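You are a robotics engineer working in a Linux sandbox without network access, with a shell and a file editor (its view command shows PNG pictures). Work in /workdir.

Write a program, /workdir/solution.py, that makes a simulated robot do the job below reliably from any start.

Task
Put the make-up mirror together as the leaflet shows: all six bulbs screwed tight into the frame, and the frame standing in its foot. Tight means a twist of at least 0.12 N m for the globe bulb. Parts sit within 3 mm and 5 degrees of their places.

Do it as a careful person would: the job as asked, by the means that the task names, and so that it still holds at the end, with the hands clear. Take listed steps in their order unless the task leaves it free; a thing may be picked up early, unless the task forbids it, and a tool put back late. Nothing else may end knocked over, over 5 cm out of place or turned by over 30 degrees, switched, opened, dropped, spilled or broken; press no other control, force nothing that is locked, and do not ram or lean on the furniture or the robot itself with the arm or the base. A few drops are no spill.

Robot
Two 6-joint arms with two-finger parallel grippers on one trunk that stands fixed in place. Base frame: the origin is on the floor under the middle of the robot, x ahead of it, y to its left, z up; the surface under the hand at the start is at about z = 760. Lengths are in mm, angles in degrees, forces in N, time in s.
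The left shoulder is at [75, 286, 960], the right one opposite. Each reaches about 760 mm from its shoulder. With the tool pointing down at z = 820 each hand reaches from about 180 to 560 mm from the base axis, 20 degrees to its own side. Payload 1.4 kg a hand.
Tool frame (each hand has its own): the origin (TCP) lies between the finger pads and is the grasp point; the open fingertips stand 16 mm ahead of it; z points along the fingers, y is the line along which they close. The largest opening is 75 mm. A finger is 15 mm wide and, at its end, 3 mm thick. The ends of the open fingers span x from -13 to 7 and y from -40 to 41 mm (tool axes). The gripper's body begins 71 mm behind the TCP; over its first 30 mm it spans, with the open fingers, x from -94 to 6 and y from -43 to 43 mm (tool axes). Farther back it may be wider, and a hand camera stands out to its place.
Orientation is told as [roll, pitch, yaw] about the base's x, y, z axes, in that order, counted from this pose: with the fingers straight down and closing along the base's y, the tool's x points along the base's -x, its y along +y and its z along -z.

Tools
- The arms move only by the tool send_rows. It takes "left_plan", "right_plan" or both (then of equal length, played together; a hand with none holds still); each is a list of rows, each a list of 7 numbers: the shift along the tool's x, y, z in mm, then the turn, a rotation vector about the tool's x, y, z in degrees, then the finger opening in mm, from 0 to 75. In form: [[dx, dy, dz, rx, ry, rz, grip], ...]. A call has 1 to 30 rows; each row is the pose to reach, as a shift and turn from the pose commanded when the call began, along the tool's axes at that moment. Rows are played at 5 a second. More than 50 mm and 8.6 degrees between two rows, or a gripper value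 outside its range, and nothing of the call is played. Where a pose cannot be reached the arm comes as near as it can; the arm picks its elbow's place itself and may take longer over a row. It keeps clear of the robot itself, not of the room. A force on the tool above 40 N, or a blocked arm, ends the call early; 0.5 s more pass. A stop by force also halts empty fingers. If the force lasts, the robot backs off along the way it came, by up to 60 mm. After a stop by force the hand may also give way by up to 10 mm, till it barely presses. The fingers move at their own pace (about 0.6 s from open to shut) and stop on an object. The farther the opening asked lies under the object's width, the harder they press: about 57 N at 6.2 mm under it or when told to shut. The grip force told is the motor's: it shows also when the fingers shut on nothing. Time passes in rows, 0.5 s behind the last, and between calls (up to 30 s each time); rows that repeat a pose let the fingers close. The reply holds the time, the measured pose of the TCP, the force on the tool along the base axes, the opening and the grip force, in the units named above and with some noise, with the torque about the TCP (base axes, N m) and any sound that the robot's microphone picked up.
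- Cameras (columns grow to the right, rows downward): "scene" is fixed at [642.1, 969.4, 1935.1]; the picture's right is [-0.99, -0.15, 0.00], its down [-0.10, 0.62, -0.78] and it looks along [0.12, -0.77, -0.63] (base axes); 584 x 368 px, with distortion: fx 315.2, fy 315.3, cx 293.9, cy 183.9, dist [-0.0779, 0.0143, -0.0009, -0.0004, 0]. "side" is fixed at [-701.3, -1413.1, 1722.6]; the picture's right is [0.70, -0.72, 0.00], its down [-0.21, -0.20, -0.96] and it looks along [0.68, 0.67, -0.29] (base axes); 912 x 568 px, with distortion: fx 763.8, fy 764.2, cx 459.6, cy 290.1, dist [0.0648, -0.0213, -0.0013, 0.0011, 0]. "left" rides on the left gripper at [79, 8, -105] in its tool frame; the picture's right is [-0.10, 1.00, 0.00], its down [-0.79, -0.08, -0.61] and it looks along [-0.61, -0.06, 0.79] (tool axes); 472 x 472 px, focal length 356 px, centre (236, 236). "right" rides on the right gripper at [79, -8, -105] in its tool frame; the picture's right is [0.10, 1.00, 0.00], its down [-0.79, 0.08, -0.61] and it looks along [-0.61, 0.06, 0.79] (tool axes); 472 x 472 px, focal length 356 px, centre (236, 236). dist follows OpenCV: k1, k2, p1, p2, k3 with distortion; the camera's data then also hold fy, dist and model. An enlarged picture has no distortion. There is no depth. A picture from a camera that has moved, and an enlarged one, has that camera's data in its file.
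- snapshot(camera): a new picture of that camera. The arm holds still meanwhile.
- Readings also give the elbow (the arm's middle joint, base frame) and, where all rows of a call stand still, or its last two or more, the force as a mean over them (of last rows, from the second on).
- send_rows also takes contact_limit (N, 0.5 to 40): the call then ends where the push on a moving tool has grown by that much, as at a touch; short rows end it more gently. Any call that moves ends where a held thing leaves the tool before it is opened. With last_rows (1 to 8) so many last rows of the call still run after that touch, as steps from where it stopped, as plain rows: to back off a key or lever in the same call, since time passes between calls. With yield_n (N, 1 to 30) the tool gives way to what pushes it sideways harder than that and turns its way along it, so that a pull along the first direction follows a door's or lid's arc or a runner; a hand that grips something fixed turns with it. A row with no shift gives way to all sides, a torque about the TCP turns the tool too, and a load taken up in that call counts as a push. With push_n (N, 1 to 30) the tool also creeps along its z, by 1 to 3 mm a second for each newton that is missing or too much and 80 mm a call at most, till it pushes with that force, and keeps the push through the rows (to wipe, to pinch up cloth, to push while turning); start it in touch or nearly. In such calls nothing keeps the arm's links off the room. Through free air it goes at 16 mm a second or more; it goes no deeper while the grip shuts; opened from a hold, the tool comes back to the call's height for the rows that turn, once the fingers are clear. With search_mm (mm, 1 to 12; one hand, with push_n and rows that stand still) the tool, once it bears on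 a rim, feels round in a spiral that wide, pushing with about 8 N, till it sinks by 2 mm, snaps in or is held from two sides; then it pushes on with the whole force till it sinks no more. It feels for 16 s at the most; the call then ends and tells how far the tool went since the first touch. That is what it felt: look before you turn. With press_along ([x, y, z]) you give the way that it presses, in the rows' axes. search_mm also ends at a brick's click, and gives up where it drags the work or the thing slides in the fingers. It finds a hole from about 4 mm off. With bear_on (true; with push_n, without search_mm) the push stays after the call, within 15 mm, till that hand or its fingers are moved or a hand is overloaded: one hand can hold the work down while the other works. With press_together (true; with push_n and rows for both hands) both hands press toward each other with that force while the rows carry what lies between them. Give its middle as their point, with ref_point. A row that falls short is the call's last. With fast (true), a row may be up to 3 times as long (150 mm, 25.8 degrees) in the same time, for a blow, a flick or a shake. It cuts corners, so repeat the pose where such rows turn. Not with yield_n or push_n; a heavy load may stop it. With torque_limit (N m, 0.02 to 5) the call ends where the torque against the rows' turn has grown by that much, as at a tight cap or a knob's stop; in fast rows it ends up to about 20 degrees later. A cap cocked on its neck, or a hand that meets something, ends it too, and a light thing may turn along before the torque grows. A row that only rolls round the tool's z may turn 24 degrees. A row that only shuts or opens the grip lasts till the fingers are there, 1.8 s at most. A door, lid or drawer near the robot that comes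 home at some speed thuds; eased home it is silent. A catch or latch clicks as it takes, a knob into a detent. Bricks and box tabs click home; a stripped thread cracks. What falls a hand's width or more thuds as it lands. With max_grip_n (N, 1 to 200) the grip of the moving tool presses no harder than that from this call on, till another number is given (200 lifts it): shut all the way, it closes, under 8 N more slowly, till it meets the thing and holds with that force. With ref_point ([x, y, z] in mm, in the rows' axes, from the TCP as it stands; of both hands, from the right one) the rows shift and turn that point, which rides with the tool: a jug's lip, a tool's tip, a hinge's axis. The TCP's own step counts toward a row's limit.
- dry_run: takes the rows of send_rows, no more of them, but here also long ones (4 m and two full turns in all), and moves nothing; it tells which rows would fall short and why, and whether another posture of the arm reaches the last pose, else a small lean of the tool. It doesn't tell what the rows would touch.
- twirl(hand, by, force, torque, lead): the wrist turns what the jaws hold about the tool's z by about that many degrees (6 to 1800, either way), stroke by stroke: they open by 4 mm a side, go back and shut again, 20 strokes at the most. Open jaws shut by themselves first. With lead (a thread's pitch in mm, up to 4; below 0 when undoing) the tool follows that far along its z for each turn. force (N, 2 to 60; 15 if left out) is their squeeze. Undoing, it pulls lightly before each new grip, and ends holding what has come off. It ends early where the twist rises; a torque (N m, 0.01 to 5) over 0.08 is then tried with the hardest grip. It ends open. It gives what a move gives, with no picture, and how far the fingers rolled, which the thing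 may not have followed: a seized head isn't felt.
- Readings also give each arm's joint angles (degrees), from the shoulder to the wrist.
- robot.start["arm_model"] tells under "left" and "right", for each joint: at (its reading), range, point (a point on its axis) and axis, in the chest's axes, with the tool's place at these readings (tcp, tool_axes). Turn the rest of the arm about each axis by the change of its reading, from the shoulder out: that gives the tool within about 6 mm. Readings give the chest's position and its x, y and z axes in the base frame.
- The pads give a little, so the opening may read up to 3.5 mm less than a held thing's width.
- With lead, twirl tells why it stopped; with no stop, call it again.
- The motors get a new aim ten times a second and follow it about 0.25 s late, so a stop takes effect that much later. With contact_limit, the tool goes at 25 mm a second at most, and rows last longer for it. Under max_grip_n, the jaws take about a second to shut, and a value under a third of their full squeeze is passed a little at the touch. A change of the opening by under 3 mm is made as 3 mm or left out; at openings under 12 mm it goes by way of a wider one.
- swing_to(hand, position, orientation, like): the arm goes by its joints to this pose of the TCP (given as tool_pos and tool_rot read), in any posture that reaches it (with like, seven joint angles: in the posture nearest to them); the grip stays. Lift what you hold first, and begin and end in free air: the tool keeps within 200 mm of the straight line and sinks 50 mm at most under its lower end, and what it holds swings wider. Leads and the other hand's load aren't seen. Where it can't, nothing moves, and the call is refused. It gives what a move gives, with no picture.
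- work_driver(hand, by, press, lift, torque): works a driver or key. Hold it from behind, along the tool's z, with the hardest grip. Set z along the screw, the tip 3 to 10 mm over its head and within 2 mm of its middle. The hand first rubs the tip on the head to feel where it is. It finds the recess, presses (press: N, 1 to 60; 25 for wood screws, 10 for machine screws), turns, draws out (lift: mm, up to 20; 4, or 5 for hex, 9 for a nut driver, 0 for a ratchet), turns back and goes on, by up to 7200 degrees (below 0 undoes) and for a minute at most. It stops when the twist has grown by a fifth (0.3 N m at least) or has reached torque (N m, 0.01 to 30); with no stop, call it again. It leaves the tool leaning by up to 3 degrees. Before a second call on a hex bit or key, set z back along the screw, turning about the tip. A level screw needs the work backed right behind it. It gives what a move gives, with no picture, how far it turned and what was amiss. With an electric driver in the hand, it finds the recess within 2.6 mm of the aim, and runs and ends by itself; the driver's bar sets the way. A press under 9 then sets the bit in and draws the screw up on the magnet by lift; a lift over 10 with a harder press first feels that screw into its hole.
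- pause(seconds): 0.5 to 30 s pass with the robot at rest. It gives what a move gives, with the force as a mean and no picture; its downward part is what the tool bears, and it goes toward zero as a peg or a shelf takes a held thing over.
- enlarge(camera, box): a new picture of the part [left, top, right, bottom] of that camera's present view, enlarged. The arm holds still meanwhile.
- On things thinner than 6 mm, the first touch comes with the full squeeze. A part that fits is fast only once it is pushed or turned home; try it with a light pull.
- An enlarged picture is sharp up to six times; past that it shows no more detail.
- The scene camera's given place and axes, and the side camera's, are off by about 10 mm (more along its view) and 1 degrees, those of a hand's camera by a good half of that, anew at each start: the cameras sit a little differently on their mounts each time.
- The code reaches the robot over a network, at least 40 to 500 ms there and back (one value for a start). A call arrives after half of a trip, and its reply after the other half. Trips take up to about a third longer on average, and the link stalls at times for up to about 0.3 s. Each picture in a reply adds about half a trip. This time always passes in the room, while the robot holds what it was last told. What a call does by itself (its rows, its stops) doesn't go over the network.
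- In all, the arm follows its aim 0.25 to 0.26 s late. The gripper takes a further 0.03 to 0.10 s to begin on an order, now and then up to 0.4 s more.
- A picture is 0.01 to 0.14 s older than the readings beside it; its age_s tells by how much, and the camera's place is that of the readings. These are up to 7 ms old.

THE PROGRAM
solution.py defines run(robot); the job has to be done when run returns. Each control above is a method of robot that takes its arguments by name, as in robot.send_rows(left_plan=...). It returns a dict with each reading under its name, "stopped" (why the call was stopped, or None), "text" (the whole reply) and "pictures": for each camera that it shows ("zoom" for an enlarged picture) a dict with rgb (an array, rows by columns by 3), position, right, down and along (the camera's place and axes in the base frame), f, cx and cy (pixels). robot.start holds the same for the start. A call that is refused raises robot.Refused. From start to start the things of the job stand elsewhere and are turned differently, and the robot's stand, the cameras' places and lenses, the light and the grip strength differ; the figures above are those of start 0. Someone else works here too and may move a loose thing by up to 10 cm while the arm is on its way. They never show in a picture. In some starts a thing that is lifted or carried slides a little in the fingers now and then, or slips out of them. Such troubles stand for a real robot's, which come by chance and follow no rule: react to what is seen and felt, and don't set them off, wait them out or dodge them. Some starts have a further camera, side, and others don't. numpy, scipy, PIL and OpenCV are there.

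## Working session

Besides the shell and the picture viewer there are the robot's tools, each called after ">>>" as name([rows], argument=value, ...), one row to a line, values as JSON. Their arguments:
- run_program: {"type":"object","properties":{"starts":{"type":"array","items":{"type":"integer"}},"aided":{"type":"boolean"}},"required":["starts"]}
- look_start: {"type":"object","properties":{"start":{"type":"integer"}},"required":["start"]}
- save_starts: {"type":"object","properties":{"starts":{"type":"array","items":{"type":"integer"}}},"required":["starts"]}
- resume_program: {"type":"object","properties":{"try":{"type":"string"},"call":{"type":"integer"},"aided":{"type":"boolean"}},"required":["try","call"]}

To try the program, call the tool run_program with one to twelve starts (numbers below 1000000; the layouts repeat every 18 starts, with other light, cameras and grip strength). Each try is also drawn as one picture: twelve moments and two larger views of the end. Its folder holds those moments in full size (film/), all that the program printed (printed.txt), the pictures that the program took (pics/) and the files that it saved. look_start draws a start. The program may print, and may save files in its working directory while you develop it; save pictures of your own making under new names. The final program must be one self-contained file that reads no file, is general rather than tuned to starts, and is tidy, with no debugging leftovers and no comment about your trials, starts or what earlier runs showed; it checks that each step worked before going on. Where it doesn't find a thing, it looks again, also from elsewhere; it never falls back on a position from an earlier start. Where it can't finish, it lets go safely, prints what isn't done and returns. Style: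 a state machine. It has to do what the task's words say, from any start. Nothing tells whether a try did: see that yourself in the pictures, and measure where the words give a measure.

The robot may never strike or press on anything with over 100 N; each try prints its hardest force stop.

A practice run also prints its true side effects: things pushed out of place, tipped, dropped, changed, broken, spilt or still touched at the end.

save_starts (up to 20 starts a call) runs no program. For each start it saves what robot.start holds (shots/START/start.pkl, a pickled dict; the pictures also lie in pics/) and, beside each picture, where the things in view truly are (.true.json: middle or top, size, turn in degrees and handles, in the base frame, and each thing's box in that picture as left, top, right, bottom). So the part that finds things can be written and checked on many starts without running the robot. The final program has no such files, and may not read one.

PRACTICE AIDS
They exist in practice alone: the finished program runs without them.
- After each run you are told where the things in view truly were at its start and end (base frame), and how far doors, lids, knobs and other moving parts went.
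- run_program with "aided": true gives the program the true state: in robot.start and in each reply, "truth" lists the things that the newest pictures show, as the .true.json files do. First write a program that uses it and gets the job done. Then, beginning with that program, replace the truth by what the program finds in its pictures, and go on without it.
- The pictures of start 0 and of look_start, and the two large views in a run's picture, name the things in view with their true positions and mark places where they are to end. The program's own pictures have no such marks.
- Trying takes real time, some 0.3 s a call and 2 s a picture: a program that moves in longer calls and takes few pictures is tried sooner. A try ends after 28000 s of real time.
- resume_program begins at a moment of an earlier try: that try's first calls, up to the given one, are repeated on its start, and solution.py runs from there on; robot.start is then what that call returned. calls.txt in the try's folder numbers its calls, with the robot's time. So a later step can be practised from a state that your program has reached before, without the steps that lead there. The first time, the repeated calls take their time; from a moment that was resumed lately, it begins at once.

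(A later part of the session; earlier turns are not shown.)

>>> run_program(starts=[0,1,2,3], aided=true)

```text
start 0: the program ran to its end; ended at 284 s after 136 calls; force stops 0; side effects: none; picture: runs/027_start0/film.png
truly, at the start (base frame, mm): pink mirror frame middle [415.0, -308.0, 818.0], turned 180.0 degrees; globe bulb middle [417.0, 321.0, 782.0], turned 10.0 degrees; globe bulb middle [315.0, 122.0, 783.0], turned -58.0 degrees; globe bulb middle [320.0, 279.0, 785.0], turned 38.0 degrees; globe bulb middle [499.0, 134.0, 783.0], turned 52.0 degrees; globe bulb middle [381.0, -57.0, 786.0], turned 96.0 degrees; globe bulb middle [317.0, -59.0, 786.0], turned -93.0 degrees; mirror kit board middle [415.0, -70.0, 782.0], turned -90.0 degrees; pink mirror foot middle [475.0, -70.0, 785.0], turned -90.0 degrees; mirror kit leaflet middle [643.0, -70.0, 893.0], turned -90.0 degrees
truly, at the end (base frame, mm): pink mirror frame middle [415.0, -308.0, 818.0], turned 180.0 degrees; globe bulb middle [417.0, 321.0, 782.0], turned 10.0 degrees; globe bulb middle [315.0, 122.0, 783.0], turned -58.0 degrees; globe bulb middle [320.0, 279.0, 785.0], turned 38.0 degrees; globe bulb middle [398.0, 117.0, 801.0], turned 52.0 degrees; globe bulb middle [381.0, -57.0, 786.0], turned 97.0 degrees; globe bulb middle [389.0, 154.0, 800.0], turned 40.0 degrees; mirror kit board middle [415.0, -70.0, 782.0], turned -90.0 degrees; pink mirror foot middle [476.0, -71.0, 785.0], turned -89.0 degrees; mirror kit leaflet middle [643.0, -70.0, 893.0], turned -90.0 degrees; lipstick cap middle [788.0, -44.0, 806.0], turned 174.0 degrees; lipstick cap middle [787.0, -69.0, 816.0], turned 172.0 degrees; lipstick cap middle [812.0, -47.0, 808.0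], turned 169.0 degrees
survey call 0 t 0.0
  obs #28 left tray share 0.74 n 87 d 5.6 REJECTED off [ 0.85 -2.07  0.35 -0.76 -5.21 -6.4 ] res [-0.76 -5.21 -6.4 ]
  #54 scan (-99,207,18 -97/-20) (-5,391,16 47/-21) (-102,362,17 -51/0) (87,203,17 124/-21) (-24,18,16 -174/0) (-6,-64,17 93/-20)
move_bulb call 54 t 121.1
  obs #56 left foot share 0.90 n 173 d 4.5 off [-2.75 -0.94 -0.23 -0.23  1.67  1.11] res [-0.17  0.09  1.03]
  #58 left again (-6,-64,17 93/-20) (-7,-63,17 93/-20)
  #68 picked [2.24 0.01 2.88] meant [-2.  0.  7.] open 32.6 z [ 0.35 -0.61 -0.71] axis [ 0.83  0.43 -0.35]
  #76 put (-35,165,34 35/-16) [-1.72 -3.05 -3.43]
move_bulb call 76 t 167.4
  #80 left again (-37,162,31 35/-16) (-35,165,32 36/-14)
  #88 picked [-2.79  0.   11.3 ] meant [-2. -0. 11.] open 32.3 z [ 0.22  0.13 -0.97] axis [-0.87  0.1   0.49]
  #96 put (-35,230,34 -10/-16) [ 1.33 -1.78 -1.48]
move_bulb call 96 t 207.4
  obs #100 left tray share 0.92 n 129 d 4.1 off [-0.2   0.37 -0.15  2.24 -2.43 -1.64] res [ 0.68 -0.92 -0.83]
  #100 left again (-34,229,32 -10/-16) (-34,231,34 -11/-15)
  #109 picked [-4.49 -0.19  6.97] meant [-2.  0.  7.] open 32.0 z [ 0.  0. -1.] axis [-0.96  0.07  0.26]
  #116 put (-35,230,34 -10/-16) [1.26 1.   0.45]
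move_bulb call 116 t 244.3
  #120 left again (87,205,18 124/-21) (88,201,15 126/-19)
  #129 picked [-2.81 -0.17  6.58] meant [-2.  0.  7.] open 33.0 z [ 0.43 -0.25 -0.87] axis [ 0.91  0.39 -0.14]
move_bulb: the bulb is not where it should be
recover call 136 t 284.1

start 1: the program ran to its end; ended at 287 s after 113 calls; force stops 0; side effects: none; picture: runs/027_start1/film.png
truly, at the start (base frame, mm): pink mirror frame middle [465.0, -208.0, 818.0], turned -180.0 degrees; globe bulb middle [436.0, 370.0, 783.0], turned 168.0 degrees; globe bulb middle [357.0, 102.0, 783.0], turned -78.0 degrees; globe bulb middle [378.0, 31.0, 786.0], turned -14.0 degrees; globe bulb middle [546.0, 335.0, 789.0], turned -28.0 degrees; globe bulb middle [450.0, -1.0, 786.0], turned -77.0 degrees; globe bulb middle [558.0, 180.0, 783.0], turned 67.0 degrees; mirror kit board middle [465.0, 30.0, 782.0], turned -90.0 degrees; pink mirror foot middle [525.0, 30.0, 785.0], turned -90.0 degrees
truly, at the end (base frame, mm): pink mirror frame middle [465.0, -207.0, 818.0], turned 180.0 degrees; globe bulb middle [438.0, 193.0, 799.0], turned -29.0 degrees; globe bulb middle [357.0, 102.0, 783.0], turned -78.0 degrees; globe bulb middle [378.0, 31.0, 786.0], turned -14.0 degrees; globe bulb middle [500.0, 245.0, 800.0], turned -85.0 degrees; globe bulb middle [457.0, 397.0, 793.0], turned -153.0 degrees; globe bulb middle [558.0, 180.0, 783.0], turned 67.0 degrees; mirror kit board middle [465.0, 30.0, 782.0], turned -90.0 degrees; pink mirror foot middle [525.0, 30.0, 785.0], turned -90.0 degrees; mirror kit leaflet middle [693.0, 30.0, 893.0], turned -90.0 degrees
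survey call 0 t 0.0
  obs #20 left tray share 0.61 n 90 d 5.0 REJECTED off [ 1.93 -2.35  1.41  4.78  1.72 -5.13] res [ 4.78  1.72 -5.13]
  #48 scan (-19,349,16 -153/-20) (92,311,15 -168/18) (102,154,15 162/-19) (-88,-4,16 76/0) (-103,85,17 -118/-19) (-5,-22,17 -167/-1)
move_bulb call 48 t 122.1
  #52 left again (-5,-22,17 -167/-1) (-5,-23,17 -167/-1)
  #60 picked [-0.09  0.08  8.42] meant [-2.  0.  7.] open 32.6 z [ 0.5   0.   -0.87] axis [ 0.85 -0.22 -0.47]
  #68 put (-35,230,34 -85/-16) [-0.02  2.19 -0.59]
move_bulb call 68 t 175.7
  #72 left again (-19,349,16 -153/-20) (-22,348,17 -153/-20)
  #80 picked [-3.79  0.09  5.22] meant [-2.  0.  7.] open 32.6 z [ 0.13  0.22 -0.97] axis [0.85 0.51 0.12]
  #90 put (-35,165,34 20/-16) [ 0.32  1.57 -1.42]
move_bulb call 90 t 230.3
  #94 left again (91,311,15 -168/18) (92,312,13 -168/17)
  #104 picked [-3.7  -0.06  7.65] meant [-2.  0. 11.] open 32.6 z [ 0.25 -0.07 -0.97] axis [ 0.74 -0.44 -0.51]
move_bulb: the bulb is not where it should be
recover call 113 t 286.2

start 2: the program ran to its end; ended at 521 s after 231 calls; force stops 0; side effects: none; picture: runs/027_start2/film.png
truly, at the start (base frame, mm): pink mirror frame middle [515.0, -208.0, 818.0], turned 180.0 degrees; globe bulb middle [404.0, 41.0, 783.0], turned -90.0 degrees; globe bulb middle [500.0, 386.0, 783.0], turned 53.0 degrees; globe bulb middle [400.0, 176.0, 785.0], turned 44.0 degrees; globe bulb middle [427.0, 316.0, 785.0], turned -50.0 degrees; globe bulb middle [477.0, 58.0, 786.0], turned -58.0 degrees; globe bulb middle [460.0, 130.0, 786.0], turned 111.0 degrees; mirror kit board middle [515.0, 30.0, 782.0], turned -90.0 degrees; pink mirror foot middle [575.0, 30.0, 785.0], turned -90.0 degrees
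truly, at the end (base frame, mm): pink mirror frame middle [566.0, 30.0, 904.0], turned -90.0 degrees; globe bulb middle [487.0, 318.0, 800.0], turned 34.0 degrees; globe bulb middle [500.0, 386.0, 783.0], turned 53.0 degrees; globe bulb middle [468.0, 197.0, 811.0], turned 179.0 degrees; globe bulb middle [427.0, 316.0, 786.0], turned -50.0 degrees; globe bulb middle [558.0, 253.0, 800.0], turned 36.0 degrees; globe bulb middle [507.0, 189.0, 801.0], turned -53.0 degrees; mirror kit board middle [515.0, 30.0, 782.0], turned -90.0 degrees; pink mirror foot middle [575.0, 30.0, 785.0], turned -90.0 degrees
.2 off [ 0.24  1.39 -0.08  6.35 -0.08  3.36] res [-0.1   0.22  1.6 ]
  obs #32 left foot share 1.00 n 128 d 4.2 off [-0.84  1.04 -0.44 -5.11  2.51  0.74] res [-2.47  1.    1.75]
  #50 scan (-15,355,16 93/-19) (-97,285,16 41/0) (-105,23,17 -128/-19) (-108,146,15 134/0) (-63,103,17 23/0) (-29,39,17 -147/1)
move_bulb call 50 t 121.3
  #54 left again (-63,103,17 23/0) (-63,103,17 22/0)
  #64 picked [-3.01 -0.68  8.47] meant [-2.  0.  7.] open 32.2 z [ 0.25  0.07 -0.97] axis [-0.96  0.12  0.26]
  #73 put (-35,230,34 -10/-16) [ 2.05  0.95 -0.28]
move_bulb call 73 t 170.8
  #77 left again (-108,146,15 134/0) (-108,145,16 134/-1)
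  #85 picked [-4.47 -0.21  7.21] meant [-2.  0.  7.] open 32.2 z [ 0.  0. -1.] axis [1.   0.02 0.02]
  #94 put (35,295,34 -70/-16) [-1.21 -1.67 -2.64]
move_bulb call 94 t 222.3
  #98 left again (33,293,31 -70/-16) (36,293,33 -68/-15)
  #106 picked [-4.65 -0.27  6.74] meant [-2.  0.  7.] open 32.2 z [ 0.  0. -1.] axis [-0.96  0.11  0.26]
  #115 put (-35,165,34 -10/-16) [-18.1    8.22   0.48]
move_bulb call 115 t 274.2
  #119 left again (-30,39,17 -147/1) (-29,39,16 -147/1)
  #129 picked [-5.31 -0.29  3.48] meant [-2. -0.  7.] open 32.2 z [ 0.  0. -1.] axis [ 1.   -0.06 -0.01]
  #137 put (-35,295,34 -70/-16) [-1.59 -0.58 -2.48]
move_bulb call 137 t 325.1
  #141 left again (-37,294,31 -70/-16) (-35,295,32 -73/-13)
  #149 picked [-2.81 -0.01  8.4 ] meant [-2.  0. 11.] open 31.8 z [ 0.07 -0.25 -0.97] axis [-0.88  0.03  0.48]
  #158 put (35,230,34 -10/-16) [ 0.09  2.08 -0.45]
move_bulb call 158 t 371.4
  #162 left again (-106,22,17 -128/-19) (-106,24,17 -128/-19)
  #172 picked [-2.19 -0.06  5.17] meant [-2. -0.  7.] open 32.6 z [ 0.  0. -1.] axis [-0.94  0.11  0.32]
  #181 put (-35,295,34 -10/-16) [-0.62 -0.33 -0.09]
take_frame call 181 t 421.6
  #193 frame hold [ 3.13  0.05 -1.87 -1.27  0.32 -0.45] 22.6
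  #195 frame hold [ 3.13  0.25 -2.2  -1.26  0.42 -0.34] 22.6
  #197 frame hold [ 3.42  0.87 -2.14 -2.75  0.47 -0.75] 22.6
  #200 frame hold [ 3.22  1.33 -2.08 -2.    0.45  0.3 ] 22.6
stand_frame call 200 t 461.5
  #206 tongue [-0.16  0.41 -0.09 -3.53 10.51 28.92] F [-3.1, -3.9, -3.5]
  #211 tongue [ 6.19  0.29  0.09 -1.66  8.12 12.84] F [4.1, 3.8, -3.5]
  #217 tongue [ 5.91 -0.22  0.02  1.25  3.03  9.73] F [-3.1, -1.7, -1.6]
  #222 tongue [ -0.48   0.47   0.52   0.04   2.11 -12.48] F [-3.4, -4.2, -1.7]
  #225 tongue [ -0.71   0.8    0.49   0.01   2.56 -22.91] F [-0.7, 0.2, 2.0]
stand_frame: the foot is not where it was
recover call 231 t 520.5

start 3: the program ran to its end; ended at 216 s after 96 calls; force stops 0; side effects: none; picture: runs/027_start3/film.png
truly, at the start (base frame, mm): pink mirror frame middle [515.0, -258.0, 818.0], turned 180.0 degrees; globe bulb middle [558.0, 357.0, 783.0], turned 19.0 degrees; globe bulb middle [401.0, 206.0, 782.0], turned 135.0 degrees; globe bulb middle [404.0, 143.0, 786.0], turned 98.0 degrees; globe bulb middle [397.0, 262.0, 786.0], turned -136.0 degrees; globe bulb middle [455.0, -84.0, 786.0], turned 95.0 degrees; globe bulb middle [437.0, 73.0, 786.0], turned 96.0 degrees; mirror kit board middle [515.0, -20.0, 782.0], turned -90.0 degrees; pink mirror foot middle [575.0, -20.0, 785.0], turned -90.0 degrees
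truly, at the end (base frame, mm): pink mirror frame middle [515.0, -258.0, 818.0], turned 180.0 degrees; globe bulb middle [558.0, 357.0, 783.0], turned 19.0 degrees; globe bulb middle [401.0, 206.0, 782.0], turned 135.0 degrees; globe bulb middle [404.0, 143.0, 786.0], turned 98.0 degrees; globe bulb middle [397.0, 262.0, 786.0], turned -136.0 degrees; globe bulb middle [479.0, 261.0, 800.0], turned -135.0 degrees; globe bulb middle [487.0, 203.0, 800.0], turned 38.0 degrees; mirror kit board middle [515.0, -20.0, 782.0], turned -90.0 degrees; pink mirror foot middle [575.0, -20.0, 785.0], turned -90.0 degrees; mirror kit leaflet middle [743.0, -20.0, 893.0], turned -90.0 degrees
survey call 0 t 0.0
  #52 scan (-106,229,16 170/-21) (-112,281,18 135/0) (-119,166,16 8/1) (39,376,16 58/-19) (-86,96,17 6/-1) (-50,-57,18 -176/0)
move_bulb call 52 t 118.8
  #56 left again (-86,96,17 6/-1) (-86,98,17 7/0)
  #66 picked [-2.55 -0.23  7.27] meant [-2.  0.  7.] open 32.2 z [ 0.26  0.   -0.97] axis [-0.96  0.12  0.25]
  #75 put (-35,230,34 -10/-16) [-0.15  0.83  0.18]
move_bulb call 75 t 166.6
  #79 left again (-50,-57,18 -176/0) (-50,-58,18 -176/0)
  #87 picked [-0.63 -0.26  8.13] meant [-2.  0.  7.] open 32.2 z [ 0.5   0.   -0.87] axis [ 0.86 -0.08 -0.51]
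move_bulb: the bulb is not where it should be
recover call 96 t 215.6
```

```bash
cd /workdir; cd dev; wc -l *.py; cat mk.sh res.sh sh.sh
```

```text
    40 an1.py
    26 an2.py
   224 arm.py
   128 ba.py
   197 bench.py
   173 bulb.py
    39 dbg.py
    44 dbg2.py
    41 e1.py
    23 e10.py
    25 e11.py
    32 e12.py
    13 e13.py
    52 e14.py
    30 e15.py
    17 e16.py
    22 e2.py
    40 e3.py
    28 e4.py
    19 e5.py
    20 e6.py
    12 e7.py
    27 e8.py
    21 e9.py
    77 fing.py
   424 job.py
   138 kin.py
    38 lib.py
    34 mock.py
   133 plan.py
    17 r1.py
    12 sheet.py
    72 space.py
     2 st.py
     9 t1.py
    16 t10.py
    22 t11.py
    37 t2.py
    19 t3.py
    14 t4.py
     6 t5.py
     6 t6.py
    18 t7.py
    11 t8.py
    10 t9.py
    34 t_kin.py
    26 t_vis.py
   313 vis.py
    51 vis0.py
    73 world.py
    85 xl.py
    69 xlib.py
    45 xlib2.py
  3104 total
#!/bin/bash
cd /workdir/dev; cat kin.py vis.py bulb.py space.py world.py arm.py bench.py plan.py job.py "$@" > ../solution.py; python3 -m py_compile ../solution.py
#!/bin/bash
cd /workdir/dev; python3 - "$@" <<'P'
import sys,glob,base64
d=glob.glob(f'/workdir/runs/{int(sys.argv[1].split("_")[0]):03d}_start{sys.argv[1].split("_")[1] if "_" in sys.argv[1] else "*"}')[0]
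open('st.py','w').write('import base64,pickle\nSTATE=pickle.loads(base64.b64decode(%r))\n'%base64.b64encode(open(f'{d}/state_{sys.argv[2]}.pkl','rb').read()))
P
#!/bin/bash
# sh.sh RUN COLS SIZE python-slice-or-list   (indices into the run's own pictures, start pictures left out)
cd /workdir/dev; python3 - "$@" <<'P'
import sys,glob,numpy as np
from sheet import sheet
d=glob.glob(f'/workdir/runs/{int(sys.argv[1].split("_")[0]):03d}_start{sys.argv[1].split("_")[1] if "_" in sys.argv[1] else "*"}')[0]
f=sorted([x for x in glob.glob(d+'/pics/*.png') if '/000_' not in x],key=lambda x:int(x.split('/')[-1].split('_')[0]))
if len(sys.argv)>5: f=[x for x in f if sys.argv[5] in x.split('/')[-1]]
print(len(f),'pics')
sheet(list(eval('np.array(f)[np.r_['+sys.argv[4]+']]').tolist()),'/workdir/tmp/a.png',int(sys.argv[2]),int(sys.argv[3]))
P
```

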